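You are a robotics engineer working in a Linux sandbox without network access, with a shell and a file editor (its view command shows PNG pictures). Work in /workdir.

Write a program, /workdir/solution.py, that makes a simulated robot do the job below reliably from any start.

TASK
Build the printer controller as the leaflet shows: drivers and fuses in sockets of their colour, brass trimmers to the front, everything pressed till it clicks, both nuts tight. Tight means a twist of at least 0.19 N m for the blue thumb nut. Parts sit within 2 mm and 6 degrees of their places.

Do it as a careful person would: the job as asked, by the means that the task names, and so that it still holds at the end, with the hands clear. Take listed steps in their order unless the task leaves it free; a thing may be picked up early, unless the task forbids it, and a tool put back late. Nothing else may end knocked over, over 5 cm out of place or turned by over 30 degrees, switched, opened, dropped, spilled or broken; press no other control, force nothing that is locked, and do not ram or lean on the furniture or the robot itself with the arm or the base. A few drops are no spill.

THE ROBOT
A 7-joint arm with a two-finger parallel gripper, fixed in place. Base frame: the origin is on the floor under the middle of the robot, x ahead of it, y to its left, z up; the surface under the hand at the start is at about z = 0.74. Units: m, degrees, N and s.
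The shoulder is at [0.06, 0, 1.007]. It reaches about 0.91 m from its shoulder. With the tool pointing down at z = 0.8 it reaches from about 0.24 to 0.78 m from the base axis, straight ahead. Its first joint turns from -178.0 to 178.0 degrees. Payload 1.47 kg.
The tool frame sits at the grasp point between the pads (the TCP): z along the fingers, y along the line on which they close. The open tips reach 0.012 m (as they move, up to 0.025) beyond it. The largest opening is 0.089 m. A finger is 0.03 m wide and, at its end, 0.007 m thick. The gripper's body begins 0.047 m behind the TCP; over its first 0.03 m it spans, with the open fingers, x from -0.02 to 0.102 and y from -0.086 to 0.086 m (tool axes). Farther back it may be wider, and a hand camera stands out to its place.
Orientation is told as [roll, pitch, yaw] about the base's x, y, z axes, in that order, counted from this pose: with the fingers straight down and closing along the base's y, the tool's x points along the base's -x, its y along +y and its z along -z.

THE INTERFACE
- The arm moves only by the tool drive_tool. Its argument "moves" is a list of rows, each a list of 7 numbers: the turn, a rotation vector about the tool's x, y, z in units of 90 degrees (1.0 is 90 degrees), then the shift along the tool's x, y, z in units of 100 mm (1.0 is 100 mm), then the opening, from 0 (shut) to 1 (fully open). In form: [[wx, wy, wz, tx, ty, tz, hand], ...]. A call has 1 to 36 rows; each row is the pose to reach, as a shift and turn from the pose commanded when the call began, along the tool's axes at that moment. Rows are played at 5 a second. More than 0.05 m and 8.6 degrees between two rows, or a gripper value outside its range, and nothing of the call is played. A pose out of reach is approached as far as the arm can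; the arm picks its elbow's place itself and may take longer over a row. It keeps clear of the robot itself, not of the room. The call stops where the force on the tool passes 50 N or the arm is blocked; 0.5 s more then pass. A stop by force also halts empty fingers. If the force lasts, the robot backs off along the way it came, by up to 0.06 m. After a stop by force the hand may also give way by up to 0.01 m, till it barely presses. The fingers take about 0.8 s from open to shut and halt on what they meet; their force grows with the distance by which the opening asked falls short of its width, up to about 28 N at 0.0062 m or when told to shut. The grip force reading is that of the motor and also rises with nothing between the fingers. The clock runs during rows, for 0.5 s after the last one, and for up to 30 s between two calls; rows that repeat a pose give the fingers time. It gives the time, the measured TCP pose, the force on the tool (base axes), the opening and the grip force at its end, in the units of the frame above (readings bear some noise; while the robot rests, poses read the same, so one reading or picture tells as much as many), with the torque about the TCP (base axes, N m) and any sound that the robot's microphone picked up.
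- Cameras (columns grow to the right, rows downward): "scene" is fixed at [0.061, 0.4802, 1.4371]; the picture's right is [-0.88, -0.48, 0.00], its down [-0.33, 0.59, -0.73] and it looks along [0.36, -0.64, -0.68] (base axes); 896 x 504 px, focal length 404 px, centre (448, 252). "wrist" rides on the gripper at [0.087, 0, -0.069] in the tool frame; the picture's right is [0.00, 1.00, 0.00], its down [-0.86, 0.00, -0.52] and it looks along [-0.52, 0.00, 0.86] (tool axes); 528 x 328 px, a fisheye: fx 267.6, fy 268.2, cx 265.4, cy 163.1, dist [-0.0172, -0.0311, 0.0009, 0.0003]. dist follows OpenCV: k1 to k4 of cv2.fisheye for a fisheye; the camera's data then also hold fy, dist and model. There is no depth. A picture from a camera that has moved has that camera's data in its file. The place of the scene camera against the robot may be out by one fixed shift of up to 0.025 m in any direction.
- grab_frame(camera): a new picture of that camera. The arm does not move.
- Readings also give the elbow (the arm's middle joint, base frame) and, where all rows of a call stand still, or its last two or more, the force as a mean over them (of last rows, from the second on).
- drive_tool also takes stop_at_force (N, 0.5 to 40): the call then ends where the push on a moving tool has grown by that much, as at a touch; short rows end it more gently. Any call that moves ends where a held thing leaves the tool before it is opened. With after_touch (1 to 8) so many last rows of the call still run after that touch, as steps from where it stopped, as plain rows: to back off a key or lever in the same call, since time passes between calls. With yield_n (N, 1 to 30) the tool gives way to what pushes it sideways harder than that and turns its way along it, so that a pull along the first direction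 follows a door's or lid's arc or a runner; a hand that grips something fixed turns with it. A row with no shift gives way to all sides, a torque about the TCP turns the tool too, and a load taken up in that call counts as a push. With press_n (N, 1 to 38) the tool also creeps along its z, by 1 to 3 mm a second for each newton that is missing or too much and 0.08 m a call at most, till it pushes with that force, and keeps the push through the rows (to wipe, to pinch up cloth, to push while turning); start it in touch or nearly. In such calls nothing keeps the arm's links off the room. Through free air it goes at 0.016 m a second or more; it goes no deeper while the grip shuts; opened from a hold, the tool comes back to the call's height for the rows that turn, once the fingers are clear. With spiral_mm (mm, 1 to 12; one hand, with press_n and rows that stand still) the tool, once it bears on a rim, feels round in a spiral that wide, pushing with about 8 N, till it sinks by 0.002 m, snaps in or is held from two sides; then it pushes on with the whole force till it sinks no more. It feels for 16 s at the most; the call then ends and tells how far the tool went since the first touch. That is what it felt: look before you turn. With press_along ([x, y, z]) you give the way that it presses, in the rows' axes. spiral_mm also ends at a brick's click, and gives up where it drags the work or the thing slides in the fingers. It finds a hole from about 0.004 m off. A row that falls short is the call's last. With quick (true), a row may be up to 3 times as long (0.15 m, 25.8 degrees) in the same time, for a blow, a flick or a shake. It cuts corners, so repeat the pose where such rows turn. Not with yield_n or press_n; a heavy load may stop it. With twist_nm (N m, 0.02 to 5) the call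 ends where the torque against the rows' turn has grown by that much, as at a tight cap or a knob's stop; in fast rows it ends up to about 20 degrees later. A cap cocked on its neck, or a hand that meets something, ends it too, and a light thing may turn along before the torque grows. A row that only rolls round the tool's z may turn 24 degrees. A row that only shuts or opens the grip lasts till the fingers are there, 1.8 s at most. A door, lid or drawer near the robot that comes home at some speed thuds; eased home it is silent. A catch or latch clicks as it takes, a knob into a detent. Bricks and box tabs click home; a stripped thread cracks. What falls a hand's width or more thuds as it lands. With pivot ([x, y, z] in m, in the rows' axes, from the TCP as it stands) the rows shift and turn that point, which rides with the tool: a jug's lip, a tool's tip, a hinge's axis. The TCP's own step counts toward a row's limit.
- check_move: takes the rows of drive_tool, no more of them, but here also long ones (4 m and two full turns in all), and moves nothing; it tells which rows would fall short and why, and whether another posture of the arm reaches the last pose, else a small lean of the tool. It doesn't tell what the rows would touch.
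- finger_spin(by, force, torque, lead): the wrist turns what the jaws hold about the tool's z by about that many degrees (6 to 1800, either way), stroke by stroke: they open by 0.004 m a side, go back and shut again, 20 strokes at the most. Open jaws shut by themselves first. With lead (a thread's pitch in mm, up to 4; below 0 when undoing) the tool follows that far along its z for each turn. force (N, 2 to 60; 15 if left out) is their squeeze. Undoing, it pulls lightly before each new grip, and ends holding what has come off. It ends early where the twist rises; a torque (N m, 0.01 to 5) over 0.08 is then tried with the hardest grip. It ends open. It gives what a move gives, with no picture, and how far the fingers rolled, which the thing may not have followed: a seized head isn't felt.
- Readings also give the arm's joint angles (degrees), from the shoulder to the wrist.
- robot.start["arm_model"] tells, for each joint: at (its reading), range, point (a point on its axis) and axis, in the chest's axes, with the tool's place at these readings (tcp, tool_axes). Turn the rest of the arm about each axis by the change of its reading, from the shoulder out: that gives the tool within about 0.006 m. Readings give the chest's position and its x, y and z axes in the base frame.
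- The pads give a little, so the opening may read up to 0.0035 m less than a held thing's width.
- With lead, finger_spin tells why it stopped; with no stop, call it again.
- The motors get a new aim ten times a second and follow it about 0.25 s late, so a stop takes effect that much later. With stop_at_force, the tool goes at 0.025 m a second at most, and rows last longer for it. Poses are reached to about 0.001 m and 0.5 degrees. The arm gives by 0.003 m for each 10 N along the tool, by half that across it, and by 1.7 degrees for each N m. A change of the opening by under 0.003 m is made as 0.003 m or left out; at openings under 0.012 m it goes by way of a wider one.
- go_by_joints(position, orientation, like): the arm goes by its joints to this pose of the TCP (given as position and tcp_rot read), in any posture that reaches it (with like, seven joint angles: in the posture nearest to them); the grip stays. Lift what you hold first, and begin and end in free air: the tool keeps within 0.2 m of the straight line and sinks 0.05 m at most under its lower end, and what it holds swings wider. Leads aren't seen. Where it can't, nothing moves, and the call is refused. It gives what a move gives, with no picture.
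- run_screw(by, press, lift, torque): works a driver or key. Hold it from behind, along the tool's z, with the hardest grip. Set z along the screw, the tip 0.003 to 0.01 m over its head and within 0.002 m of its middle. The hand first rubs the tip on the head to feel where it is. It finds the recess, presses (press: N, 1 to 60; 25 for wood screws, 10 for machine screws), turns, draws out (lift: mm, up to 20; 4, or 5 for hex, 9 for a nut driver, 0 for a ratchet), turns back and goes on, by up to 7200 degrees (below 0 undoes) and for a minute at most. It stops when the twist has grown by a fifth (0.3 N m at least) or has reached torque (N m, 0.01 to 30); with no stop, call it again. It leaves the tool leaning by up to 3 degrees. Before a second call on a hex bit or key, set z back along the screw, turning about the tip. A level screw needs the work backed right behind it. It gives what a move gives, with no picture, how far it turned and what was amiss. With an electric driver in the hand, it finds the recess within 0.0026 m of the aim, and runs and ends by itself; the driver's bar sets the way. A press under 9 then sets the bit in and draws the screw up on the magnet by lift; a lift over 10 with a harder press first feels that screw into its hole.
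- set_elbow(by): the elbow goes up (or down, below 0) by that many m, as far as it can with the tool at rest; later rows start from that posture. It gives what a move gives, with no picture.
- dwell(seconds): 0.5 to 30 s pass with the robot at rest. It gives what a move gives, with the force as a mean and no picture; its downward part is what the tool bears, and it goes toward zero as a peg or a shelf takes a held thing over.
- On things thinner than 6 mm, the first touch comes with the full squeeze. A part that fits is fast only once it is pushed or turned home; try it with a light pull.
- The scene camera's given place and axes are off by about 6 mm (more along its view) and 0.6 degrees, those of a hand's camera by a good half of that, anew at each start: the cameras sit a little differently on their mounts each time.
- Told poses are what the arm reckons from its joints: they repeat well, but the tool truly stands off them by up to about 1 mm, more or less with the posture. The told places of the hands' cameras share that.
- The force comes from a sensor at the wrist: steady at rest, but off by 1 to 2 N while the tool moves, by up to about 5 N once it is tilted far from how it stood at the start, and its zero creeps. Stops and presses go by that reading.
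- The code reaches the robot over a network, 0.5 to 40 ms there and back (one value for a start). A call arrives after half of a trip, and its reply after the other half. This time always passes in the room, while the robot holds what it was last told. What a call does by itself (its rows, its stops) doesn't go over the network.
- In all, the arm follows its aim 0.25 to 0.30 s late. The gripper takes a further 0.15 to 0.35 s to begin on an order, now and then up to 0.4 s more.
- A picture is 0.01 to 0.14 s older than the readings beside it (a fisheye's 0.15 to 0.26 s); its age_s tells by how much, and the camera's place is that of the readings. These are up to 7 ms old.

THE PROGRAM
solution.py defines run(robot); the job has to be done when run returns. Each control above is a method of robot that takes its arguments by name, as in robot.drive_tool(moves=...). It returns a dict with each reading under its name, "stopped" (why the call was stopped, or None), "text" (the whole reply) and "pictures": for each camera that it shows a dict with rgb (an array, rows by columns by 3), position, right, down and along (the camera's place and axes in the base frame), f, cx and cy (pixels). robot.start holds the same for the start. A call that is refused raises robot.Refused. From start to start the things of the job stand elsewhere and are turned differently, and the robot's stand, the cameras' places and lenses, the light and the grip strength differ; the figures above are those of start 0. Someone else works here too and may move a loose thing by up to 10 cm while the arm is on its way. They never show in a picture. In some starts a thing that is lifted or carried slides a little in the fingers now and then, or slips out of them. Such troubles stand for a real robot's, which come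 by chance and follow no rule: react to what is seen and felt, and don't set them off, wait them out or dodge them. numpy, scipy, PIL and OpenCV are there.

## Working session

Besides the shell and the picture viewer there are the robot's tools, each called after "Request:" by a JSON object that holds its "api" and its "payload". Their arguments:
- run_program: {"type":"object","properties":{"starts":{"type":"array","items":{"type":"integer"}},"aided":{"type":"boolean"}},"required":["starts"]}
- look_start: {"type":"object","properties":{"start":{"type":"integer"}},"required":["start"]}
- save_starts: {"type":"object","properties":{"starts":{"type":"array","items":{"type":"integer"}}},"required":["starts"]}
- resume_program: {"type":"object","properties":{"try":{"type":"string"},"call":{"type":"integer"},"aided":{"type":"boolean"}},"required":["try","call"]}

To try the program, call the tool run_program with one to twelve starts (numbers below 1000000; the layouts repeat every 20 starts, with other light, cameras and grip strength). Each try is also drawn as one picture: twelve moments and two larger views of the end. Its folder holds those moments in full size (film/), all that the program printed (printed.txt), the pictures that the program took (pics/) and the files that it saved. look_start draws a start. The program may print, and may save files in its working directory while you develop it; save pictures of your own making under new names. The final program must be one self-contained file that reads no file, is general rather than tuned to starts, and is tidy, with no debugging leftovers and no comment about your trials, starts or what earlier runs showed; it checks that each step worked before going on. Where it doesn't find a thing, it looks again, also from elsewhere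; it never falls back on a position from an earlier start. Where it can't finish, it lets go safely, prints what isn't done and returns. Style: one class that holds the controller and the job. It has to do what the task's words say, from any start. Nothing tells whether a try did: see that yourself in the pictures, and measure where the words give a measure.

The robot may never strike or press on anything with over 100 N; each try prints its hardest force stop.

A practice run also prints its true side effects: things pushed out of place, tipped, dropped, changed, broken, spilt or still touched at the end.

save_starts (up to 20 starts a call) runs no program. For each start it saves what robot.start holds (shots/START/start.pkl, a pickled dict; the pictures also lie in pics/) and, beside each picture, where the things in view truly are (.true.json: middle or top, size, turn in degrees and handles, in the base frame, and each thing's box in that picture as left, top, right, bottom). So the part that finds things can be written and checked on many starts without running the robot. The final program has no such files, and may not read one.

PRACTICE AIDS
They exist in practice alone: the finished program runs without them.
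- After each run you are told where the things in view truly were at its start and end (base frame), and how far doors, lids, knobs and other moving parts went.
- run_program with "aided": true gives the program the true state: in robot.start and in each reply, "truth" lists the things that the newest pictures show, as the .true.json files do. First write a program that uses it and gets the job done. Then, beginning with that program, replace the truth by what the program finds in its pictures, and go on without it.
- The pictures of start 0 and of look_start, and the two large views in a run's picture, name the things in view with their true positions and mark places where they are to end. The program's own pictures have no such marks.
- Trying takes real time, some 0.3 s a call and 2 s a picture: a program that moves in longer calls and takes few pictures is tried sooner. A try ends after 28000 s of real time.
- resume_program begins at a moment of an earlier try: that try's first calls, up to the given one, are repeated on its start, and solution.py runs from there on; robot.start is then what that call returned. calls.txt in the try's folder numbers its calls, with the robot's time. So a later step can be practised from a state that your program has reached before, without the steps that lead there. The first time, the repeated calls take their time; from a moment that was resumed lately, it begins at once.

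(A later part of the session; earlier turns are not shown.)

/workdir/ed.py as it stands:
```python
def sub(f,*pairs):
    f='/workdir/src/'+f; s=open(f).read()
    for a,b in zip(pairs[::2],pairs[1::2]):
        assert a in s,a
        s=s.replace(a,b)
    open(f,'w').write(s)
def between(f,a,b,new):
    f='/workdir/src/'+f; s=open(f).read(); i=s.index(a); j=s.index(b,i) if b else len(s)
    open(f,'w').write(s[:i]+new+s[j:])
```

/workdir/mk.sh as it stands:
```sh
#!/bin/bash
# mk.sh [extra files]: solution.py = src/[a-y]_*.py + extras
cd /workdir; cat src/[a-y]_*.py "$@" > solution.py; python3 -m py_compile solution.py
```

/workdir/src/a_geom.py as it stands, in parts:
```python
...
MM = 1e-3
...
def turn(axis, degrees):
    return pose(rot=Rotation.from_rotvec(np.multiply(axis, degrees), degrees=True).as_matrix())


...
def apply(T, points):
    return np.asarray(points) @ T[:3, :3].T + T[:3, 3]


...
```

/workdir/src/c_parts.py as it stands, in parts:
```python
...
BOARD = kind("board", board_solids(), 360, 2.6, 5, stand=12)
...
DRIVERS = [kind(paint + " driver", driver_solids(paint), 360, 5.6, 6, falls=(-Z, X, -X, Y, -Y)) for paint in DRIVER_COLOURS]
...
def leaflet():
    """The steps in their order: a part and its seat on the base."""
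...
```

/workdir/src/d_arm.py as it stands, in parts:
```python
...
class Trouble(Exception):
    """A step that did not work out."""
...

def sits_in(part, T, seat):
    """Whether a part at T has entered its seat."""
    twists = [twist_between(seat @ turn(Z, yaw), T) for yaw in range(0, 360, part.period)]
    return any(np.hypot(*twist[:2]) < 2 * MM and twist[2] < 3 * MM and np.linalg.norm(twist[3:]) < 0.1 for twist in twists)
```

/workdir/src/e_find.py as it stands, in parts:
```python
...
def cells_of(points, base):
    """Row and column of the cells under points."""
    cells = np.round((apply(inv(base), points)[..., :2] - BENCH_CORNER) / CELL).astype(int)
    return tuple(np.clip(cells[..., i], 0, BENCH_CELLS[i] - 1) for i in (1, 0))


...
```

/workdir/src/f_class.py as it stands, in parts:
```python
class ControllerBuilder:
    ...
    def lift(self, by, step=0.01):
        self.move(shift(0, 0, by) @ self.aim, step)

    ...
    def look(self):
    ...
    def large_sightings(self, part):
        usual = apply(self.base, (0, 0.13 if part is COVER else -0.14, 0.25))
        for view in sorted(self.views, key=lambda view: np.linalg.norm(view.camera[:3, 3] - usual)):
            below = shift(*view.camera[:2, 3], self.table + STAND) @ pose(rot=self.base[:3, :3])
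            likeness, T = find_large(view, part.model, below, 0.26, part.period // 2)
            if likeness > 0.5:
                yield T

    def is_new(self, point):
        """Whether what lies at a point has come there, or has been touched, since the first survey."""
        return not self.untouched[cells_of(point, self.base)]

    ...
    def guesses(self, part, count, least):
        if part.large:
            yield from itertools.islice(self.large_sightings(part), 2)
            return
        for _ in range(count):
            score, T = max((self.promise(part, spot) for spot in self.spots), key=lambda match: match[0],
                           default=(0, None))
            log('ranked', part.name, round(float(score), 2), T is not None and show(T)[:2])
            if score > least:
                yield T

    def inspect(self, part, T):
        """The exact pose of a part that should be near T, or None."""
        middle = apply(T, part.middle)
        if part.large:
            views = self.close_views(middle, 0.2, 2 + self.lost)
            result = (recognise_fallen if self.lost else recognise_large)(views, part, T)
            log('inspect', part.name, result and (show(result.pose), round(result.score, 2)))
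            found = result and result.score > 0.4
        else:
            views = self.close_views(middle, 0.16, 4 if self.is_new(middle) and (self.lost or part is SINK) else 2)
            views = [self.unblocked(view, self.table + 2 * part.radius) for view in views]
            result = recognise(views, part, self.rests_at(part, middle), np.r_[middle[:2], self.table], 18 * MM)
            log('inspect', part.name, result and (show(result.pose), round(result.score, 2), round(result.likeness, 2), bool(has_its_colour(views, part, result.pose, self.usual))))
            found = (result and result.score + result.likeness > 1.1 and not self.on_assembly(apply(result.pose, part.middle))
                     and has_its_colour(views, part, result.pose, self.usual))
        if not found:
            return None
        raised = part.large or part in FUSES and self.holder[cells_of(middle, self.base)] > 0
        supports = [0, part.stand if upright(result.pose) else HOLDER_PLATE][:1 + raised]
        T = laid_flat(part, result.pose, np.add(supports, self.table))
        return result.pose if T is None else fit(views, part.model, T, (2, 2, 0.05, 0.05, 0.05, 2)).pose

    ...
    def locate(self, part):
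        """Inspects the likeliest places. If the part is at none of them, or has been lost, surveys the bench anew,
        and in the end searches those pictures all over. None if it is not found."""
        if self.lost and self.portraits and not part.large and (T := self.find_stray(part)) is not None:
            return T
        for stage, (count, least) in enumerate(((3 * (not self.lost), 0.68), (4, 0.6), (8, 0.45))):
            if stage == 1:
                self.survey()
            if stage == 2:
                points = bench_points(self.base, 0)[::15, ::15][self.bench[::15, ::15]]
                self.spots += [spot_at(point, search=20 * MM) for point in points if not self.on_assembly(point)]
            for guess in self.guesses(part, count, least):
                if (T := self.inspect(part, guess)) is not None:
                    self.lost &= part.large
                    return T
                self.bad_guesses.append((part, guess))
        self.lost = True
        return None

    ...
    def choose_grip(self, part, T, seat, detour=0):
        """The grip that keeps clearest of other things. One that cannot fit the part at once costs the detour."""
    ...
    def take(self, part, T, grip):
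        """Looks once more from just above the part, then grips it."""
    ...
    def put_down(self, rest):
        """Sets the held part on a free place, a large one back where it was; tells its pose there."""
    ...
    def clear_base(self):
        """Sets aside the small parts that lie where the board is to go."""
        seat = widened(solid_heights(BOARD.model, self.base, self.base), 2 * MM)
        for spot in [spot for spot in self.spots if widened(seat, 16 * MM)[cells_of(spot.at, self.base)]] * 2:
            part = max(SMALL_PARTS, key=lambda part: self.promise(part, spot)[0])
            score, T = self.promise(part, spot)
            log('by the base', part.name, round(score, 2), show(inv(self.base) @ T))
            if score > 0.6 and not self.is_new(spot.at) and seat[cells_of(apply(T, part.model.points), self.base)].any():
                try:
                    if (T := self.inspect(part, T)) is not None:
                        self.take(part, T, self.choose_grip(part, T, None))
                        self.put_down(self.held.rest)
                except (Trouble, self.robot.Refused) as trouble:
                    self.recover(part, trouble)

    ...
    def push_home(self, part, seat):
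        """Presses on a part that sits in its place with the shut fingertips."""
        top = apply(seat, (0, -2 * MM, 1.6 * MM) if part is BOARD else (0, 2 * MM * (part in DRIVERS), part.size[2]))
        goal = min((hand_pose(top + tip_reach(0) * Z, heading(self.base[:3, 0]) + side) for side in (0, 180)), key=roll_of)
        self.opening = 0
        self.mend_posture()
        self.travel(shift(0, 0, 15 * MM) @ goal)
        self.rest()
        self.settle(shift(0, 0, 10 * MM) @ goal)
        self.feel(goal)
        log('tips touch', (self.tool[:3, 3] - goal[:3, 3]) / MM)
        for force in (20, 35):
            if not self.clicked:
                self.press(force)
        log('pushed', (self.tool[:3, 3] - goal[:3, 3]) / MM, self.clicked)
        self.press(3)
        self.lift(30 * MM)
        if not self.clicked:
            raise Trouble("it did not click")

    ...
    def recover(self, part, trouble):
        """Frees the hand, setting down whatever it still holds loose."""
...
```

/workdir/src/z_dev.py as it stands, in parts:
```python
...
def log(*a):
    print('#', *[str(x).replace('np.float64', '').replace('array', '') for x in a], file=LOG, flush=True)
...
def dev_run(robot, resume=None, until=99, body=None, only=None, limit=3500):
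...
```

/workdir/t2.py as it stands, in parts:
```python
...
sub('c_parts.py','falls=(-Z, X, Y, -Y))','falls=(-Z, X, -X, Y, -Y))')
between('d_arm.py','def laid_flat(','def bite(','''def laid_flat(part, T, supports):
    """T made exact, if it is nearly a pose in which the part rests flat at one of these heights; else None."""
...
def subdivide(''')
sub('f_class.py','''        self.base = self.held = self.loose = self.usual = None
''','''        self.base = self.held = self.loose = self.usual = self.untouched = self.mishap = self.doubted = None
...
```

Request:
{"api": "run_program", "payload": {"starts": [62,76,78], "aided": true}}

```text
start 62: the program ran to its end; ended at 1048 s after 710 calls; force stops 0; side effects: none; picture: runs/033_start62/film.png
truly, at the start (base frame, m): controller cover middle [0.521, 0.096, 0.756], turned -88.0 degrees; controller board middle [0.264, 0.191, 0.757], turned -87.0 degrees; red stepper driver middle [0.268, -0.095, 0.746], turned -101.0 degrees; green stepper driver middle [0.287, 0.053, 0.746], turned -151.0 degrees; purple stepper driver middle [0.229, -0.164, 0.746], turned -80.0 degrees; white stepper driver middle [0.24, -0.009, 0.746], turned -69.0 degrees; blue stepper driver middle [0.309, -0.054, 0.746], turned -90.0 degrees; small heat sink middle [0.307, -0.123, 0.746], turned -179.0 degrees; small heat sink middle [0.528, -0.163, 0.746], turned -62.0 degrees; small heat sink middle [0.345, 0.09, 0.746], turned -159.0 degrees; small heat sink middle [0.284, -0.187, 0.746], turned 84.0 degrees; small heat sink middle [0.461, 0.054, 0.746], turned -14.0 degrees; radio module middle [0.487, -0.121, 0.747], turned -45.0 degrees; red fuse middle [0.425, 0.28, 0.755], turned -90.0 degrees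; yellow fuse middle [0.381, 0.28, 0.755], turned -90.0 degrees; green terminal block middle [0.585, 0.237, 0.745], turned 173.0 degrees
truly, at the end (base frame, m): controller cover middle [0.423, 0.076, 0.788], turned 90.0 degrees; controller board middle [0.423, 0.075, 0.756], turned -90.0 degrees; red stepper driver middle [0.268, -0.095, 0.746], turned -101.0 degrees; green stepper driver middle [0.287, 0.053, 0.746], turned -151.0 degrees; purple stepper driver middle [0.229, -0.164, 0.746], turned -80.0 degrees; white stepper driver middle [0.24, -0.009, 0.746], turned -69.0 degrees; blue stepper driver middle [0.309, -0.054, 0.746], turned -90.0 degrees; small heat sink middle [0.307, -0.123, 0.746], turned -179.0 degrees; small heat sink middle [0.528, -0.163, 0.746], turned -62.0 degrees; small heat sink middle [0.345, 0.09, 0.746], turned -159.0 degrees; small heat sink middle [0.284, -0.187, 0.746], turned 84.0 degrees; small heat sink middle [0.494, 0.273, 0.746], turned 120.0 degrees; radio module middle [0.487, -0.121, 0.747], turned -45.0 degrees; red fuse middle [0.425, 0.28, 0.755], turned -90.0 degrees; yellow fuse middle [0.381, 0.28, 0.755], turned -90.0 degrees; green terminal block middle [0.585, 0.237, 0.745], turned 173.0 degrees
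terminal block: it slipped out of the fingers
board: it slipped out of the fingers
board: it slipped out of the fingers
cover: it slipped out of the fingers
cover: it slipped out of the fingers

start 76: the program ran to its end; ended at 1172 s after 628 calls; force stops 0; side effects: none; picture: runs/033_start76/film.png
truly, at the start (base frame, m): controller cover middle [0.624, 0.029, 0.756], turned -84.0 degrees; controller board middle [0.327, 0.158, 0.757], turned -101.0 degrees; red stepper driver middle [0.362, -0.223, 0.746], turned -97.0 degrees; green stepper driver middle [0.405, 0.085, 0.746], turned -83.0 degrees; purple stepper driver middle [0.312, -0.144, 0.746], turned -49.0 degrees; white stepper driver middle [0.311, -0.038, 0.746], turned -77.0 degrees; blue stepper driver middle [0.288, 0.016, 0.746], turned -85.0 degrees; small heat sink middle [0.316, -0.226, 0.746], turned 156.0 degrees; small heat sink middle [0.511, 0.187, 0.746], turned -20.0 degrees; small heat sink middle [0.266, -0.196, 0.746], turned 121.0 degrees; small heat sink middle [0.558, -0.103, 0.746], turned 108.0 degrees; small heat sink middle [0.543, -0.2, 0.746], turned 96.0 degrees; radio module middle [0.394, -0.085, 0.747], turned -162.0 degrees; red fuse middle [0.475, 0.23, 0.755], turned -90.0 degrees; yellow fuse middle [0.431, 0.23, 0.755], turned -90.0 degrees; green terminal block middle [0.607, 0.177, 0.745], turned -163.0 degrees
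truly, at the end (base frame, m): controller cover middle [0.624, 0.029, 0.756], turned -84.0 degrees; controller board middle [0.258, 0.025, 0.755], turned -108.0 degrees; red stepper driver middle [0.362, -0.223, 0.746], turned -97.0 degrees; green stepper driver middle [0.405, 0.085, 0.746], turned -83.0 degrees; purple stepper driver middle [0.312, -0.144, 0.746], turned -49.0 degrees; white stepper driver middle [0.311, -0.038, 0.746], turned -77.0 degrees; small heat sink middle [0.316, -0.226, 0.746], turned 156.0 degrees; small heat sink middle [0.511, 0.187, 0.746], turned -20.0 degrees; small heat sink middle [0.543, -0.2, 0.746], turned 96.0 degrees; radio module middle [0.356, -0.127, 0.747], turned -66.0 degrees; red fuse middle [0.475, 0.23, 0.755], turned -90.0 degrees; yellow fuse middle [0.431, 0.23, 0.755], turned -90.0 degrees; green terminal block middle [0.607, 0.177, 0.745], turned -163.0 degrees; green terminal block middle [0.537, 0.035, 0.745], turned -146.0 degrees; cover fan middle [0.41, -0.136, 0.745], turned 103.0 degrees; blue thumb nut middle [0.481, -0.198, 0.746], turned -74.0 degrees
board: it slipped out of the fingers
board: it slipped out of the fingers
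board: it slipped out of the fingers
board: it slipped out of the fingers
board: the grip missed it
board: it did not click
board: it did not click
board: there is no room to grip it
board: it is no longer where it was
board: it is no longer where it was
board: the grip missed it
board: the grip missed it
FAILED board

start 78: the program ran to its end; ended at 920 s after 578 calls; force stops 2, the hardest at 50 N; side effects: none; picture: runs/033_start78/film.png
truly, at the start (base frame, m): controller cover middle [0.59, -0.009, 0.756], turned -86.0 degrees; controller board middle [0.323, 0.091, 0.757], turned -84.0 degrees; red stepper driver middle [0.365, -0.223, 0.746], turned -105.0 degrees; green stepper driver middle [0.392, -0.16, 0.746], turned -104.0 degrees; purple stepper driver middle [0.384, -0.31, 0.746], turned -94.0 degrees; white stepper driver middle [0.279, -0.049, 0.746], turned -87.0 degrees; blue stepper driver middle [0.351, -0.179, 0.746], turned -114.0 degrees; small heat sink middle [0.52, -0.131, 0.746], turned 90.0 degrees; small heat sink middle [0.526, -0.086, 0.746], turned -96.0 degrees; small heat sink middle [0.333, -0.121, 0.746], turned 98.0 degrees; small heat sink middle [0.298, -0.172, 0.746], turned 176.0 degrees; small heat sink middle [0.66, -0.15, 0.746], turned 166.0 degrees; radio module middle [0.391, -0.266, 0.747], turned 131.0 degrees; red fuse middle [0.475, 0.18, 0.755], turned -90.0 degrees; yellow fuse middle [0.431, 0.18, 0.755], turned -90.0 degrees; green terminal block middle [0.391, -0.063, 0.745], turned -150.0 degrees
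truly, at the end (base frame, m): controller cover middle [0.474, -0.024, 0.788], turned -90.0 degrees; controller board middle [0.473, -0.025, 0.756], turned -90.0 degrees; red stepper driver middle [0.365, -0.223, 0.746], turned -105.0 degrees; green stepper driver middle [0.392, -0.16, 0.746], turned -104.0 degrees; purple stepper driver middle [0.384, -0.31, 0.746], turned -94.0 degrees; white stepper driver middle [0.279, -0.049, 0.746], turned -87.0 degrees; blue stepper driver middle [0.351, -0.179, 0.746], turned -114.0 degrees; small heat sink middle [0.526, -0.086, 0.746], turned -96.0 degrees; small heat sink middle [0.333, -0.121, 0.746], turned 98.0 degrees; small heat sink middle [0.298, -0.172, 0.746], turned 176.0 degrees; small heat sink middle [0.66, -0.15, 0.746], turned 166.0 degrees; radio module middle [0.391, -0.266, 0.747], turned 131.0 degrees; red fuse middle [0.475, 0.18, 0.755], turned -90.0 degrees; yellow fuse middle [0.431, 0.18, 0.755], turned -90.0 degrees; green terminal block middle [0.391, -0.063, 0.745], turned -150.0 degrees; green terminal block middle [0.505, 0.13, 0.745], turned 66.0 degrees
board: it slipped out of the fingers
board: it did not click
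board: it slipped out of the fingers
board: it did not click
cover: it slipped out of the fingers
cover: it slipped out of the fingers
```

```bash
cd /workdir; ./nt 033 62 "" 170 | grep -v "in hand\|^hover\|^short" | head -70
```

```text
by the base terminal block 0.91 [-73.0 -23.9 5.5 90.0 0.0 -0.2]
inspect terminal block [398.2 147.7 747.8 96.8 0.6 -90.6] 0.81 0.78 True
 truth [0.2 0.2 0.5] -91.0 97
grip terminal block [4.0 22.7 10.2 90.0 -0.0 0.0] cost 79 79 w 21.0 gap 31.0 share 0.59 skew 0 -18 
TROUBLE terminal block it slipped out of the fingers
by the base heat sink 0.78 [0.6 34.5 0.0 0.0 0.0 179.8]
inspect heat sink [460.4 53.8 740.3 -0.9 0.9 -13.5] 0.74 0.7 True
grip heat sink [-0.0 -4.0 30.1 -180.0 0.0 -90.0] cost 301 301 w 13.0 gap 23.0 share 0.5 skew 0 -13 
put down [494.0 273.4 740.0 -0.0 0.0 120.0] cost -1014 touch -0.3
by the base terminal block 1.06 [-73.0 -23.9 5.5 90.0 0.0 -0.2]
by the base radio module 0.85 [20.0 35.4 0.0 0.0 0.0 89.8]
base [422.6 75.2 740.0 0.0 0.0 -89.8] mount [2.4 1.9 0.7] 59 spots
==== checkpoint 0 call 203 real 168 sim 129
inspect board [263.5 190.7 751.8 -0.6 -0.0 -87.1] 0.72
grip board [-12.0 -0.4 25.0 180.0 0.0 0.0] cost 5852 5852 w 52.6 gap 62.6 share 0.5 skew 0 -23 direct
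INJECTED drop board at [0. 0. 33.]
TROUBLE board it slipped out of the fingers
inspect board [220.0 126.5 767.0 -11.1 -2.7 -90.2] 0.31
 truth NOT FOUND [156.5 -116.1 3. ] -89.0 2
inspect board [209.0 132.0 763.1 20.2 -1.7 -88.0] 0.36
 truth NOT FOUND [158.5 -115.7 3. ] -89.0 2
inspect board [420.7 75.4 754.7 0.9 1.8 -88.7] 0.7
 truth [0.6 -0.4 2.6] -89.0 2
grip board [0.0 -0.4 25.0 180.0 0.0 0.0] cost 0 0 w 52.6 gap 62.6 share 0.67 skew 0 -23 direct
INJECTED drop board at [-0.7 -2.6 81.3]
TROUBLE board it slipped out of the fingers
inspect board [420.3 75.0 754.7 1.5 1.8 -88.7] 0.66
 truth [1.2 0.2 2.7] -89.0 2
grip board [0.0 -0.4 25.0 180.0 0.0 0.0] cost 0 0 w 52.6 gap 62.6 share 0.67 skew 0 -23 direct
touched [-0.2 0.2 3. ] seat yaw in tool 0
offered [-0.6 0.3 -1.2]
pressed [-1. 0.3 -2.2] True
==== checkpoint 16 call 455 real 609 sim 361
inspect cover [521.0 97.0 752.9 0.9 -1.0 -87.5] 0.69
grip cover [-0.0 0.0 17.7 180.0 0.0 0.0] cost 75 75 w 58.2 gap 63.2 share 0.67 skew 0 -30 direct
INJECTED drop cover at [-18.5 82.8 176.2]
TROUBLE cover it slipped out of the fingers
inspect cover [532.3 111.9 751.1 0.1 0.1 -74.0] 0.61
grip cover [-0.0 0.0 17.7 180.0 0.0 0.0] cost 579 579 w 58.2 gap 68.2 share 0.67 skew 0 -30 direct
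INJECTED drop cover at [-12.7 40.1 176.2]
TROUBLE cover it slipped out of the fingers
inspect cover [531.4 27.9 737.5 -13.8 9.2 -70.3] 0.05
 truth NOT FOUND [-51.8 -7.6 6.2] 25.0 9
inspect cover [708.5 56.7 763.4 -6.3 -3.5 -95.6] 0.12
 truth NOT FOUND [-52.1 -6.7 6.2] 25.0 9
inspect cover [466.1 89.3 758.1 -3.6 -8.1 -154.6] 0.58
grip cover [8.7 -0.3 22.7 180.0 0.0 180.0] cost 2362 2362 w 58.2 gap 63.2 share 0.36 skew 0 -30 direct
touched [0.1 -0. 13.8] seat yaw in tool 180
offered [0.1 1. 0. ]
pressed [0.1 1. 0. ] False
==== checkpoint 20 call 710 real 929 sim 568
```

```bash
cd /workdir; ./nt 033 76 "" 170 | grep -v "^in hand" | head -110
```

```text
base [473.2 25.8 740.0 0.0 0.0 -89.7] mount [-3.3 -0.5 1.6] 85 spots
==== checkpoint 0 call 129 real 101 sim 74
inspect board [326.5 158.8 751.6 -0.1 -0.0 -100.4] 0.75
grip board [-0.0 -0.4 25.0 180.0 0.0 0.0] cost 0 0 w 52.6 gap 62.6 share 0.67 skew 0 -23 direct
hover [326.5 159.1 751.9 -0.0 -0.0 -100.4] 0.68 'off' [-0. 0.3]
short -0.1
TROUBLE board it slipped out of the fingers
inspect board [323.5 159.8 752.1 0.0 -0.0 -100.9] 0.73
grip board [-4.0 -0.4 25.0 180.0 0.0 0.0] cost 121 121 w 52.6 gap 62.6 share 0.83 skew 0 -23 direct
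hover [323.1 160.0 752.1 -0.0 -0.0 -100.9] 0.7 'off' [-0.4 0.2]
short 0.6
TROUBLE board it slipped out of the fingers
inspect board [322.3 159.6 751.9 -0.4 0.0 -100.9] 0.74
grip board [4.0 -0.4 25.0 180.0 0.0 0.0] cost 121 121 w 52.6 gap 62.6 share 0.83 skew 0 -23 direct
hover [322.4 160.0 752.0 -0.1 -0.0 -100.9] 0.68 'off' [0. 0.4]
short -0.7
INJECTED drop board at [0. 0. 33.]
TROUBLE board it slipped out of the fingers
inspect board [267.1 201.9 779.5 18.9 -11.7 -92.9] 0.2
 truth NOT FOUND [148.1 -131.9 3. ] -92.0 2
inspect board [237.4 129.1 790.6 -7.1 2.4 -92.0] 0.24
 truth NOT FOUND [148.2 -133.3 3. ] -92.0 2
inspect board [476.1 26.9 755.1 -1.0 2.1 -91.6] 0.74
 truth [0.1 -0.7 2.6] -92.0 2
grip board [-8.0 -0.4 25.0 180.0 0.0 0.0] cost 775 775 w 52.6 gap 62.6 share 0.67 skew 0 -23 direct
hover [476.4 27.0 752.7 0.0 -0.0 -91.9] 0.52 'off' [0.5 0.2]
short 0.6
INJECTED drop board at [-1.6 3.8 78. ]
TROUBLE board it slipped out of the fingers
inspect board [475.3 26.4 756.6 5.7 0.2 -92.2] 0.73
 truth [1. -1.2 5. ] -92.0 6
grip board [-8.0 -0.4 25.0 180.0 0.0 0.0] cost 591 591 w 52.6 gap 62.6 share 0.67 skew 0 -23 direct
hover [473.9 28.3 752.2 0.0 0.0 -92.2] 0.4 'off' [-0.1 1.2]
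short 0.4
TROUBLE board the grip missed it
inspect board [472.8 26.5 756.5 4.9 0.2 -92.1] 0.78
 truth [-0. -0.4 4.8] -92.0 5
tips touch [-0.6 -0.3 13.4]
pushed [0. -0.5 7. ] False
TROUBLE board it did not click
inspect board [381.2 17.2 742.0 -0.2 -1.5 -67.8] 0.82
grip board [0.0 -0.4 25.0 180.0 0.0 0.0] cost 0 0 w 52.6 gap 62.6 share 0.67 skew 0 -23 direct
hover [380.3 18.4 740.8 0.1 -0.4 -68.1] 0.65 'off' [-0.3 1. ]
short -0.3
truth in hand [-2.5 0.6 1.2] tilt 1 yaw 0
touched [-0.2 0.7 13. ] seat yaw in tool 0
offered [0.3 0.9 6. ]
pushed13 [0.3 1.3 5.5]
spiralled [-2.2 2.9 2.8]
pressed [-2.6 3.4 2. ] False
tips touch [-0.2 -0. 10.6]
pushed [1.3 0.1 7.3] False
TROUBLE board it did not click
inspect board [681.0 13.0 750.8 -15.9 -0.1 -83.4] 0.52
 truth [-424.4 11.8 -0.6] -108.0 173
grip board [12.0 -0.4 25.0 180.0 0.0 0.0] cost 104153 104153 w 52.6 gap 62.6 share 0.5 skew 0 -23 direct
TROUBLE board there is no room to grip it
inspect board [473.0 86.6 742.1 0.8 0.4 -89.8] 0.47
 truth [-214.9 -61.5 9.8] -108.0 173
grip board [-4.0 -0.4 27.4 180.0 0.0 0.0] cost 1258 1258 w 52.6 gap 57.6 share 0.77 skew 0 -23 direct
hover [472.8 86.9 740.4 0.0 -0.2 -89.7] 0.32 'off' [-0.1 0.5]
TROUBLE board it is no longer where it was
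inspect board [472.6 76.5 744.3 -4.3 -0.3 -89.5] 0.41
 truth [-215.2 -52.2 10. ] -108.0 173
grip board [-4.0 -0.4 27.6 180.0 0.0 0.0] cost 1176 1176 w 52.6 gap 57.6 share 0.75 skew 0 -23 direct
hover [473.0 76.4 740.3 -0.0 -0.2 -89.7] 0.3 'off' [-0.3 -0.8]
TROUBLE board it is no longer where it was
inspect board [472.8 76.5 744.1 -4.5 -0.2 -89.6] 0.41
 truth [-215.4 -52.3 10. ] -108.0 173
grip board [0.0 -0.4 27.5 180.0 0.0 0.0] cost 1171 1171 w 52.6 gap 57.6 share 0.61 skew 0 -23 direct
hover [472.9 76.8 740.3 -0.0 -0.2 -89.7] 0.32 'off' [-0.5 -0.5]
short -0.3
TROUBLE board the grip missed it
inspect board [472.8 76.6 744.2 -4.4 -0.2 -89.6] 0.42
 truth [-215.4 -52.1 10. ] -108.0 173
grip board [-8.0 -0.4 27.5 180.0 0.0 0.0] cost 1322 1322 w 52.6 gap 57.6 share 0.6 skew 0 -23 direct
hover [473.0 76.5 740.2 -0.0 -0.1 -89.8] 0.3 'off' [-0.4 -0.6]
short 0.5
TROUBLE board the grip missed it
FAILED board
```

```bash
cd /workdir; ./nt 033 78 "" 170 | grep -v "^in hand" | head -100; grep -n "stopped" runs/033_start78/log.txt | grep -v "TOUCH\|left the tool" | cut -c1-260
```

```text
by the base heat sink 0.93 [106.1 45.9 0.0 0.0 0.0 179.9]
by the base heat sink 0.93 [106.1 45.9 0.0 0.0 0.0 179.9]
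base [472.9 -24.8 740.0 0.0 0.0 -89.9] mount [-0.5 2.2 -0. ] 91 spots
==== checkpoint 0 call 133 real 108 sim 76
inspect board [323.0 91.4 752.0 -0.4 -0.0 -83.6] 0.73
grip board [0.0 -0.4 25.0 180.0 0.0 0.0] cost 0 0 w 52.6 gap 62.6 share 0.67 skew 0 -23 direct
hover [322.7 91.6 752.1 -0.0 -0.0 -83.7] 0.69 'off' [-0.3 0.2]
short 0.2
INJECTED drop board at [-0. 0. 33.]
TROUBLE board it slipped out of the fingers
inspect board [275.0 132.1 780.9 -5.5 -12.6 -79.9] 0.19
 truth NOT FOUND [150.2 -117.1 5. ] -88.0 5
inspect board [439.9 -7.7 777.5 6.2 0.9 -88.7] 0.15
 truth NOT FOUND [149. -116.7 5. ] -88.0 5
inspect board [471.9 -25.8 756.4 5.0 -0.1 -88.4] 0.74
 truth [0.4 -0.2 4.8] -88.0 5
tips touch [-2.2 0. 12.1]
pushed [-0.4 -0.5 10.5] False
TROUBLE board it did not click
inspect board [472.4 -25.0 752.4 -0.5 0.0 -89.9] 0.71
grip board [-12.0 -0.4 25.0 180.0 0.0 0.0] cost 707 707 w 52.6 gap 62.6 share 0.5 skew 0 -23 direct
hover [472.3 -24.7 752.3 -0.1 0.1 -90.0] 0.69 'off' [-0.2 0.4]
short -0.3
INJECTED drop board at [-0.3 -0.8 83.2]
TROUBLE board it slipped out of the fingers
inspect board [474.6 -24.6 756.2 5.5 0.5 -94.2] 0.73
 truth [0.4 -0.7 4.8] -94.0 6
tips touch [-1. 0.6 13.2]
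pushed [2.2 0.5 13.5] False
TROUBLE board it did not click
inspect board [475.5 -24.5 754.8 1.4 1.8 -91.4] 0.72
 truth [0.4 0.4 2.7] -91.0 3
grip board [0.0 -0.4 25.0 180.0 0.0 0.0] cost 0 0 w 52.6 gap 62.6 share 0.67 skew 0 -23 direct
hover [475.3 -24.2 752.6 0.1 0.1 -91.5] 0.43 'off' [-0.2 1.2]
short -0.2
truth in hand [0.2 -0.3 2.5] tilt 2 yaw 0
touched [-0. -0.2 -0. ] seat yaw in tool 0
offered [-0.2 0.3 -0.7]
pressed [-0.1 0.2 -1.8] True
==== checkpoint 16 call 447 real 699 sim 363
inspect cover [590.4 -8.1 751.8 0.1 -0.4 -86.2] 0.63
grip cover [0.0 0.0 17.7 180.0 0.0 0.0] cost 269 269 w 58.2 gap 63.2 share 0.67 skew 0 -30 direct
hover [590.2 -10.1 751.4 0.0 -0.2 -86.3] 0.64 'off' [-0.1 -2.1]
short -0.6
INJECTED drop cover at [-14.6 117.2 81.2]
TROUBLE cover it slipped out of the fingers
inspect cover [587.9 -8.1 751.6 -0.1 -0.1 -85.5] 0.6
grip cover [4.0 -0.0 17.7 180.0 0.0 0.0] cost 107 107 w 58.2 gap 63.2 share 0.83 skew 0 -30 direct
hover [588.1 -10.0 751.4 -0.1 -0.1 -85.5] 0.62 'off' [0.2 -1.9]
short 0.4
INJECTED drop cover at [-0. 0. 74.5]
TROUBLE cover it slipped out of the fingers
inspect cover [473.9 -23.8 784.9 0.8 -0.9 -89.7] 0.64
grip cover [0.0 0.0 17.7 180.0 0.0 0.0] cost 0 0 w 58.2 gap 68.2 share 0.67 skew 0 -30 direct
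hover [473.2 -26.4 784.4 0.9 -1.0 -90.0] 0.58 'off' [-0.7 -2.6]
short 0.1
truth in hand [1.9 -0.4 0. ] tilt 2 yaw 0
touched [1.3 0.5 12.4] seat yaw in tool 0
offered [0.8 0.6 0.9]
pressed [0.8 0.6 0.9] False
==== checkpoint 20 call 578 real 852 sim 467
202:371 _dropping_play<press 6 20 471.6 -24.8 790.9 [-0.4, 0.0, 90.4] F [0.0, 0.1, 1.0] g 0.0 q7 92 stopped in row 5: the force on the tool passed its limit at 50 N (the readings are from after the stop); the commanded pose is now the measured one
203:372 _dropping_play<press 6 35 473.1 -24.3 790.9 [-0.6, -0.1, 90.5] F [0.1, 0.2, 0.4] g 0.0 q7 92 stopped in row 3: the force on the tool passed its limit at 50 N (the readings are from after the stop); the commanded pose is now the measured one
```

```bash
cd /workdir; grep -B5 -m1 "TROUBLE" runs/033_start62/log.txt | cut -c1-250; grep -B4 -m2 "TROUBLE" runs/033_start76/log.txt | cut -c1-250; grep -h "creep<take" runs/033_start78/log.txt | cut -c1-200 | head; python3 - <<'EOF'
import re,glob
for f in sorted(glob.glob('/workdir/runs/0[23]*_start*/log.txt')):
    L=[l for l in open(f) if l.startswith('#')]
    for i,l in enumerate(L):
        if re.match('# grip (board|cover)',l) and i+3<len(L) and 'truth in hand' in L[i+3]:
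            g=re.findall(r'-?\d+\.\d*',l); off=re.findall(r'-?\d+\.\d*',L[i+1].split('off')[1]); hv=re.findall(r'-?\d+\.\d*',L[i+1])
            print(f[14:26],l.split()[2],'yaw',hv[5],'gripyaw',g[5],'off',off,L[i+3][16:].strip())
EOF
```

```text
159 _dropping_play<creep 17 5 385.0 144.1 769.3 [-6.8, -0.6, 89.3] F [-0.3, -0.3, 0.3] g 30.7 q7 106
# short 0.3
161 _dropping_play<set_gap 3 384.8 144.3 769.3 [-6.8, -0.6, 89.4] F [-0.5, -0.1, 0.2] g 21.1 q7 106
162 _dropping_play<creep 5 6 385.3 145.2 781.2 [-6.9, -0.6, 89.4] F [-0.6, -0.4, 0.2] g 21.1 q7 105
166 _dropping_play<follow 21 371.3 157.8 826.0 [-4.1, 0.1, 137.4] F [0.0, 0.1, -0.1] g 0.0 q7 51 stopped in row 10: the held thing left the tool; the commanded pose is now the measured one
# TROUBLE terminal block it slipped out of the fingers
151 _dropping_play<creep 11 5 326.1 158.9 776.8 [0.1, -0.3, 79.7] F [0.2, -0.2, 0.3] g 62.9 q7 107
# short -0.1
153 _dropping_play<set_gap 3 326.3 159.6 777.0 [-0.2, -0.3, 79.3] F [0.1, -0.2, -0.1] g 52.5 q7 108
154 _dropping_play<creep 5 6 326.2 159.8 788.9 [-0.4, -0.4, 79.2] F [0.3, -0.4, -0.1] g 37.4 q7 106 stopped in row 5: the held thing left the tool; the commanded pose is now the measured one
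# TROUBLE board it slipped out of the fingers
--
180 _dropping_play<creep 11 5 323.3 164.1 777.7 [0.0, -0.1, 79.4] F [0.0, -0.1, -0.1] g 62.9 q7 111
# short 0.6
182 _dropping_play<set_gap 3 323.8 164.3 777.7 [0.3, -0.1, 79.0] F [-0.9, -0.2, 3.4] g 52.5 q7 111
183 _dropping_play<creep 5 6 323.6 164.3 789.7 [0.2, -0.1, 79.1] F [-0.1, -0.3, 0.0] g 42.2 q7 109 stopped in row 5: the held thing left the tool; the commanded pose is now the measured one
# TROUBLE board it slipped out of the fingers
027_start21/ board yaw -43.6 gripyaw 0.0 off ['0.4', '0.2'] [ 0.3 -1.  -0.1] tilt 0 yaw 0
027_start21/ cover yaw -48.0 gripyaw 0.0 off ['-0.1', '-0.'] [ 1.4 -0.8 -0.3] tilt 1 yaw 0
027_start22/ board yaw -87.5 gripyaw 0.0 off ['0.', '0.1'] [-0.8 -0.2  0.4] tilt 1 yaw 0
027_start25/ board yaw -91.8 gripyaw 0.0 off ['0.1', '-0.'] [ 0.2 -0.9  0.1] tilt 6 yaw 0
027_start25/ cover yaw -93.8 gripyaw 0.0 off ['0.6', '-0.'] [-1.1  0.9 -0. ] tilt 0 yaw 1
027_start28/ board yaw -48.1 gripyaw 0.0 off ['-0.1', '0.'] [-0.1 -0.1  0.1] tilt 1 yaw 0
027_start28/ cover yaw -47.8 gripyaw 180.0 off ['0.4', '0.2'] [ 1.2 -0.1  0.3] tilt 0 yaw 0
027_start29/ board yaw -45.1 gripyaw 0.0 off ['-0.1', '0.2'] [-0.8 -0.1  0.1] tilt 0 yaw 0
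027_start29/ cover yaw -45.2 gripyaw 0.0 off ['-0.3', '0.2'] [-1.7 -0.2  0.3] tilt 0 yaw 0
027_start32/ board yaw -47.0 gripyaw 0.0 off ['-0.2', '-0.1'] [-1.7  0.2  0.6] tilt 0 yaw 0
027_start32/ cover yaw -41.4 gripyaw 0.0 off ['-0.5', '-0.2'] [ 2.8 -0.4 -0.2] tilt 1 yaw -1
028_start40/ board yaw -88.3 gripyaw 0.0 off ['-0.1', '-0.1'] [0.3 0.6 0.8] tilt 0 yaw 0
028_start43/ board yaw -48.0 gripyaw 0.0 off ['-0.1', '-0.1'] [0.3 0.7 0.6] tilt 5 yaw 0
028_start43/ cover yaw -45.2 gripyaw 0.0 off ['0.1', '0.2'] [-0.6  0.1  0.6] tilt 0 yaw 0
028_start50/ board yaw -38.0 gripyaw 0.0 off ['0.1', '-0.2'] [0.9 0.5 0.4] tilt 1 yaw 0
028_start50/ cover yaw -51.7 gripyaw 0.0 off ['-0.2', '-0.6'] [-0.3 -1.1  0.7] tilt 0 yaw 0
028_start55/ board yaw -39.6 gripyaw 0.0 off ['0.1', '0.'] [-0.5 -0.1  1. ] tilt 0 yaw 0
028_start55/ cover yaw -42.8 gripyaw 0.0 off ['1.3', '-1.5'] [1.4 0.5 0.5] tilt 0 yaw 0
029_start61/ board yaw -43.7 gripyaw 0.0 off ['-0.1', '-0.1'] [ 0.1 -0.7  0.7] tilt 0 yaw 0
029_start62/ board yaw -87.3 gripyaw 0.0 off ['-0.3', '0.'] [ 0.4 -0.2  1.6] tilt 5 yaw 0
029_start65/ board yaw -91.5 gripyaw 0.0 off ['-0.2', '0.1'] [-0.7 -0.4  0. ] tilt 0 yaw 0
029_start68/ board yaw -48.2 gripyaw 0.0 off ['-0.1', '-0.'] [1.2 0.2 0.7] tilt 0 yaw 0
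030_start61/ board yaw -43.7 gripyaw 0.0 off ['-0.1', '-0.1'] [ 0.1 -0.5  0.3] tilt 0 yaw 0
030_start61/ cover yaw -48.1 gripyaw 0.0 off ['-0.1', '0.1'] [-1.5  0.3  1. ] tilt 0 yaw 0
030_start65/ board yaw -91.5 gripyaw 0.0 off ['-0.1', '0.'] [ 0.1 -0.6 -0. ] tilt 6 yaw 0
030_start65/ cover yaw -93.5 gripyaw 0.0 off ['0.2', '-0.1'] [-0.3  0.4  0.9] tilt 1 yaw 0
030_start68/ board yaw -48.2 gripyaw 180.0 off ['0.2', '-0.1'] [-0.4 -0.1  0.4] tilt 1 yaw 0
030_start68/ cover yaw -47.8 gripyaw 0.0 off ['-0.5', '0.'] [-2.2  0.1  0.3] tilt 0 yaw 0
030_start72/ board yaw -47.3 gripyaw 0.0 off ['-0.2', '-0.2'] [-1.  -0.2  0.6] tilt 1 yaw 0
030_start72/ cover yaw -41.6 gripyaw 0.0 off ['-0.1', '-0.3'] [-0.7 -0.3 -0.1] tilt 0 yaw 0
033_start62/ board yaw -88.4 gripyaw 0.0 off ['-0.4', '0.9'] [-1.   0.2  2.7] tilt 2 yaw -1
033_start62/ cover yaw -154.6 gripyaw 180.0 off ['0.1', '-0.4'] [-0.6  0.1  0.1] tilt 0 yaw 180
033_start76/ board yaw -68.1 gripyaw 0.0 off ['-0.3', '1.'] [-2.5  0.6  1.2] tilt 1 yaw 0
033_start78/ board yaw -91.5 gripyaw 0.0 off ['-0.2', '1.2'] [ 0.2 -0.3  2.5] tilt 2 yaw 0
033_start78/ cover yaw -90.0 gripyaw 0.0 off ['-0.7', '-2.6'] [ 1.9 -0.4  0. ] tilt 2 yaw 0
```

```bash
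cd /workdir; cat > e1.py <<'EOF'
from ed import *
between('d_arm.py', 'def sits_in(part, T, seat):', None, '''def sits_in(part, T, seat):
    """Whether a part at T has entered its seat."""
    points = apply(T, part.model.points)
    return any(np.all(np.abs(points - apply(seat @ turn(Z, yaw), part.model.points)) < np.array([1.6, 1.6, 3]) * MM)
               for yaw in range(0, 360, part.period))
''')
sub('f_class.py', 'itertools.islice(self.large_sightings(part), 2)', 'itertools.islice(self.large_sightings(part), count // 2)',
'((3 * (not self.lost), 0.68), (4, 0.6), (8, 0.45))', '((3 * (not self.lost), 0.68), (4, 0.6), (8, 0.45))',
'            found = result and result.score > 0.4\n', '            found = result and result.score > (0.53 if self.lost else 0.4)\n',
'''        raised = part.large or''', '''        if part.large and self.lost:
            return result.pose
        raised = part.large or''',
'''        top = apply(seat, (0, -2 * MM, 1.6 * MM) if part is BOARD else (0, 2 * MM * (part in DRIVERS), part.size[2]))
''', '''        top = apply(seat, (0, (10 if part is BOARD else 2 * (part in DRIVERS)) * MM, part.size[2]))
''',
'''        for force in (20, 35):
''', '''        if self.tool[2, 3] > goal[2, 3] + 4.5 * MM:
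            raise Trouble("it stands too high to be pushed home")
        for force in (10, 20, 32):
''',
'''            if score > 0.6 and not self.is_new(spot.at) and seat[cells_of(apply(T, part.model.points), self.base)].any():
''', '''            waiting = any(spot is other for other in self.spots)
            if score > 0.6 and waiting and seat[cells_of(apply(T, part.model.points), self.base)].any():
''')
EOF
python3 e1.py; grep -h "tips touch" runs/0[23]*/log.txt | sort | head -30 | tr '\n' ' '
cat > x1.py <<'EOF'
def run(robot):
    def body(b):
        T = b.locate(BOARD); seat = b.base @ leaflet()[0][1]
        for k in range(14):
            BOARD.tips = (2.6, 2.0)[k % 2] * MM
            try:
                b.take(BOARD, T, b.choose_grip(BOARD, T, seat)); b.lift(25 * MM); b.look()
                T = b.put_down(b.held.rest); log('OK', k)
            except Trouble as t:
                b.recover(BOARD, t); b.lost = False
            b.bad_grips = []
            T = b.inspect(BOARD, T)
    dev_run(robot, resume=('033_start76', 0), body=body)
EOF
./mk.sh src/z_dev.py x1.py
```

```text
# tips touch [ 0.  -0.1  0.2] # tips touch [ 0.  -0.1  1.3] # tips touch [ 0.  -0.3  0.3] # tips touch [ 0.  -0.3  0.3] # tips touch [ 0.1  0.3 -0.1] # tips touch [ 0.1 -0.   1.1] # tips touch [ 0.2  0.2 -0.2] # tips touch [ 0.2 -0.  -0.2] # tips touch [ 0.2 -0.1  0.1] # tips touch [ 0.8 -0.1  0.4] # tips touch [ 0.9 -0.4  2.1] # tips touch [-0.   0.1 -0.1] # tips touch [-0.   0.2  0.6] # tips touch [-0.1  0.1  0.1] # tips touch [-0.1  0.4  0.4] # tips touch [-0.1  0.6 -0.1] # tips touch [-0.1 -0.   0.2] # tips touch [-0.2  0.4  0.6] # tips touch [-0.2  0.7  0.4] # tips touch [-0.2 -0.  10.6] # tips touch [-0.2 -0.1 -0. ] # tips touch [-0.4  0.1 -0. ] # tips touch [-0.5  0.4  0.6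] # tips touch [-0.5 -0.4 -0. ] # tips touch [-0.6 -0.3 13.4] # tips touch [-1.   0.6 13.2] # tips touch [-2.2  0.  12.1] # tips touch [0.  0.1 0.3] # tips touch [0.8 0.2 0.5] 
```

Request:
{"api": "resume_program", "payload": {"try": "033_start76", "call": 129, "aided": true}}

```text
start 76: the program ran to its end; ended at 736 s after 461 calls; force stops 0; side effects: none; picture: runs/034_start76/film.png
truly, at the start (base frame, m): controller cover middle [0.624, 0.029, 0.756], turned -84.0 degrees; controller board middle [0.327, 0.158, 0.757], turned -101.0 degrees; red stepper driver middle [0.362, -0.223, 0.746], turned -97.0 degrees; green stepper driver middle [0.405, 0.085, 0.746], turned -83.0 degrees; purple stepper driver middle [0.312, -0.144, 0.746], turned -49.0 degrees; white stepper driver middle [0.311, -0.038, 0.746], turned -77.0 degrees; blue stepper driver middle [0.288, 0.016, 0.746], turned -85.0 degrees; small heat sink middle [0.316, -0.226, 0.746], turned 156.0 degrees; small heat sink middle [0.511, 0.187, 0.746], turned -20.0 degrees; small heat sink middle [0.266, -0.196, 0.746], turned 121.0 degrees; small heat sink middle [0.558, -0.103, 0.746], turned 108.0 degrees; small heat sink middle [0.543, -0.2, 0.746], turned 96.0 degrees; radio module middle [0.394, -0.085, 0.747], turned -162.0 degrees; red fuse middle [0.475, 0.23, 0.755], turned -90.0 degrees; yellow fuse middle [0.431, 0.23, 0.755], turned -90.0 degrees; green terminal block middle [0.607, 0.177, 0.745], turned -163.0 degrees
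truly, at the end (base frame, m): controller cover middle [0.624, 0.029, 0.756], turned -84.0 degrees; controller board middle [0.326, 0.156, 0.757], turned -102.0 degrees; red stepper driver middle [0.362, -0.223, 0.746], turned -97.0 degrees; green stepper driver middle [0.405, 0.085, 0.746], turned -83.0 degrees; purple stepper driver middle [0.312, -0.144, 0.746], turned -49.0 degrees; white stepper driver middle [0.311, -0.038, 0.746], turned -77.0 degrees; blue stepper driver middle [0.288, 0.016, 0.746], turned -85.0 degrees; small heat sink middle [0.316, -0.226, 0.746], turned 156.0 degrees; small heat sink middle [0.511, 0.187, 0.746], turned -20.0 degrees; small heat sink middle [0.266, -0.196, 0.746], turned 121.0 degrees; small heat sink middle [0.558, -0.103, 0.746], turned 108.0 degrees; small heat sink middle [0.543, -0.2, 0.746], turned 96.0 degrees; red fuse middle [0.475, 0.23, 0.755], turned -90.0 degrees; yellow fuse middle [0.431, 0.23, 0.755], turned -90.0 degrees; green terminal block middle [0.607, 0.177, 0.745], turned -163.0 degrees; green terminal block middle [0.537, 0.035, 0.745], turned -146.0 degrees
board: it slipped out of the fingers
```

```bash
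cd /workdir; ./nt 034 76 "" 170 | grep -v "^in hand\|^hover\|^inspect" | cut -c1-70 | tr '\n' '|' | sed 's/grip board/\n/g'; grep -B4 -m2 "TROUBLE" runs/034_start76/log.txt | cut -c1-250
```

```text
 [0.0 -0.4 25.0 180.0 0.0 0.0] cost 0 0 w 52.6 gap 62.6 shar|short 0.1|TROUBLE board it slipped out of the fingers|
 [-0.0 -0.4 24.4 180.0 0.0 0.0] cost 0 0 w 52.6 gap 62.6 sha|short -0.1|truth in hand [-0.7 0.1 -2.3] tilt 0 yaw 0|put down [327.0 158.8 751.9 -0.0 0.0 -100.5] cost 0 touch 3.1|OK 1|
 [0.0 -0.4 25.0 180.0 0.0 0.0] cost 0 0 w 52.6 gap 62.6 shar|short 0.3|truth in hand [-0.2 -0.5 0.4] tilt 0 yaw 0|put down [327.0 158.7 752.0 -0.0 -0.1 -100.6] cost 0 touch 0.0|OK 2|
 [-0.0 -0.4 24.4 180.0 0.0 0.0] cost 0 0 w 52.6 gap 62.6 sha|short -0.0|truth in hand [0. 0.1 0.8] tilt 0 yaw 0|put down [326.4 159.2 752.0 0.0 -0.0 -100.5] cost 0 touch -0.1|OK 3|
 [0.0 -0.4 25.0 180.0 0.0 0.0] cost 0 0 w 52.6 gap 62.6 shar|short -0.6|truth in hand [-0.8 0. 0.2] tilt 0 yaw 0|put down [326.2 159.1 752.0 -0.0 -0.0 -100.6] cost 0 touch 0.2|OK 4|
 [-0.0 -0.4 24.4 180.0 0.0 0.0] cost 0 0 w 52.6 gap 62.6 sha|short 0.1|truth in hand [-0.5 0.3 0.4] tilt 0 yaw -1|put down [326.3 158.7 752.0 0.0 0.0 -100.5] cost 0 touch 0.3|OK 5|
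 [-0.0 -0.4 25.0 180.0 0.0 0.0] cost 0 0 w 52.6 gap 62.6 sha|short 0.1|truth in hand [-0.8 -0.4 0.5] tilt 0 yaw 0|put down [326.0 158.4 752.0 -0.0 0.0 -100.9] cost 0 touch -0.0|OK 6|
 [-0.0 -0.4 24.4 180.0 0.0 0.0] cost 0 0 w 52.6 gap 62.6 sha|short 0.4|truth in hand [-1. 0.1 0.1] tilt 0 yaw 0|put down [325.8 157.7 751.9 -0.0 0.0 -101.0] cost 0 touch 0.6|OK 7|
 [0.0 -0.4 25.0 180.0 0.0 0.0] cost 0 0 w 52.6 gap 62.6 shar|short -0.4|truth in hand [-0.5 -0.2 0.2] tilt 0 yaw 0|put down [325.3 157.0 752.0 0.0 0.0 -100.9] cost 0 touch 0.6|OK 8|
 [0.0 -0.4 24.4 180.0 0.0 0.0] cost 0 0 w 52.6 gap 62.6 shar|short 0.5|truth in hand [-0. -0.8 0.4] tilt 0 yaw 0|put down [325.8 156.7 752.0 -0.0 -0.1 -101.0] cost 0 touch 0.1|OK 9|
 [0.0 -0.4 25.0 180.0 0.0 0.0] cost 0 0 w 52.6 gap 62.6 shar|short -0.7|truth in hand [-0. -0.1 0.3] tilt 0 yaw 0|put down [326.0 157.0 751.9 -0.0 -0.0 -100.9] cost 0 touch 0.2|OK 10|
 [0.0 -0.4 24.4 180.0 0.0 0.0] cost 0 0 w 52.6 gap 62.6 shar|short -0.0|truth in hand [-0.7 0.1 0.5] tilt 0 yaw 0|put down [325.9 156.5 752.0 -0.0 -0.0 -100.9] cost 0 touch 0.0|OK 11|
 [0.0 -0.4 25.0 180.0 0.0 0.0] cost 0 0 w 52.6 gap 62.6 shar|short 0.4|truth in hand [0.1 -0.6 0.4] tilt 0 yaw 0|put down [325.8 156.5 751.9 -0.0 -0.1 -101.4] cost 0 touch 0.0|OK 12|
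 [0.0 -0.4 24.4 180.0 0.0 0.0] cost 0 0 w 52.6 gap 62.6 shar|short -0.0|truth in hand [-0.7 -0. 0.1] tilt 0 yaw -1|put down [325.6 157.2 752.0 -0.0 0.0 -101.3] cost 0 touch 0.1|OK 13|153 creep<take 11 5 327.4 158.7 777.1 [0.0, 0.1, 79.4] F [0.0, -0.1, 0.1] g 62.9 q7 108
# short 0.1
155 set_gap<take 3 327.1 158.8 776.9 [0.0, 0.1, 79.2] F [0.1, 0.0, 0.1] g 52.5 q7 108
156 creep<take 5 6 326.4 159.0 789.7 [-0.1, 0.1, 79.2] F [0.0, -0.2, 0.0] g 42.5 q7 106 stopped in row 5: the held thing left the tool; the commanded pose is now the measured one
# TROUBLE board it slipped out of the fingers
```

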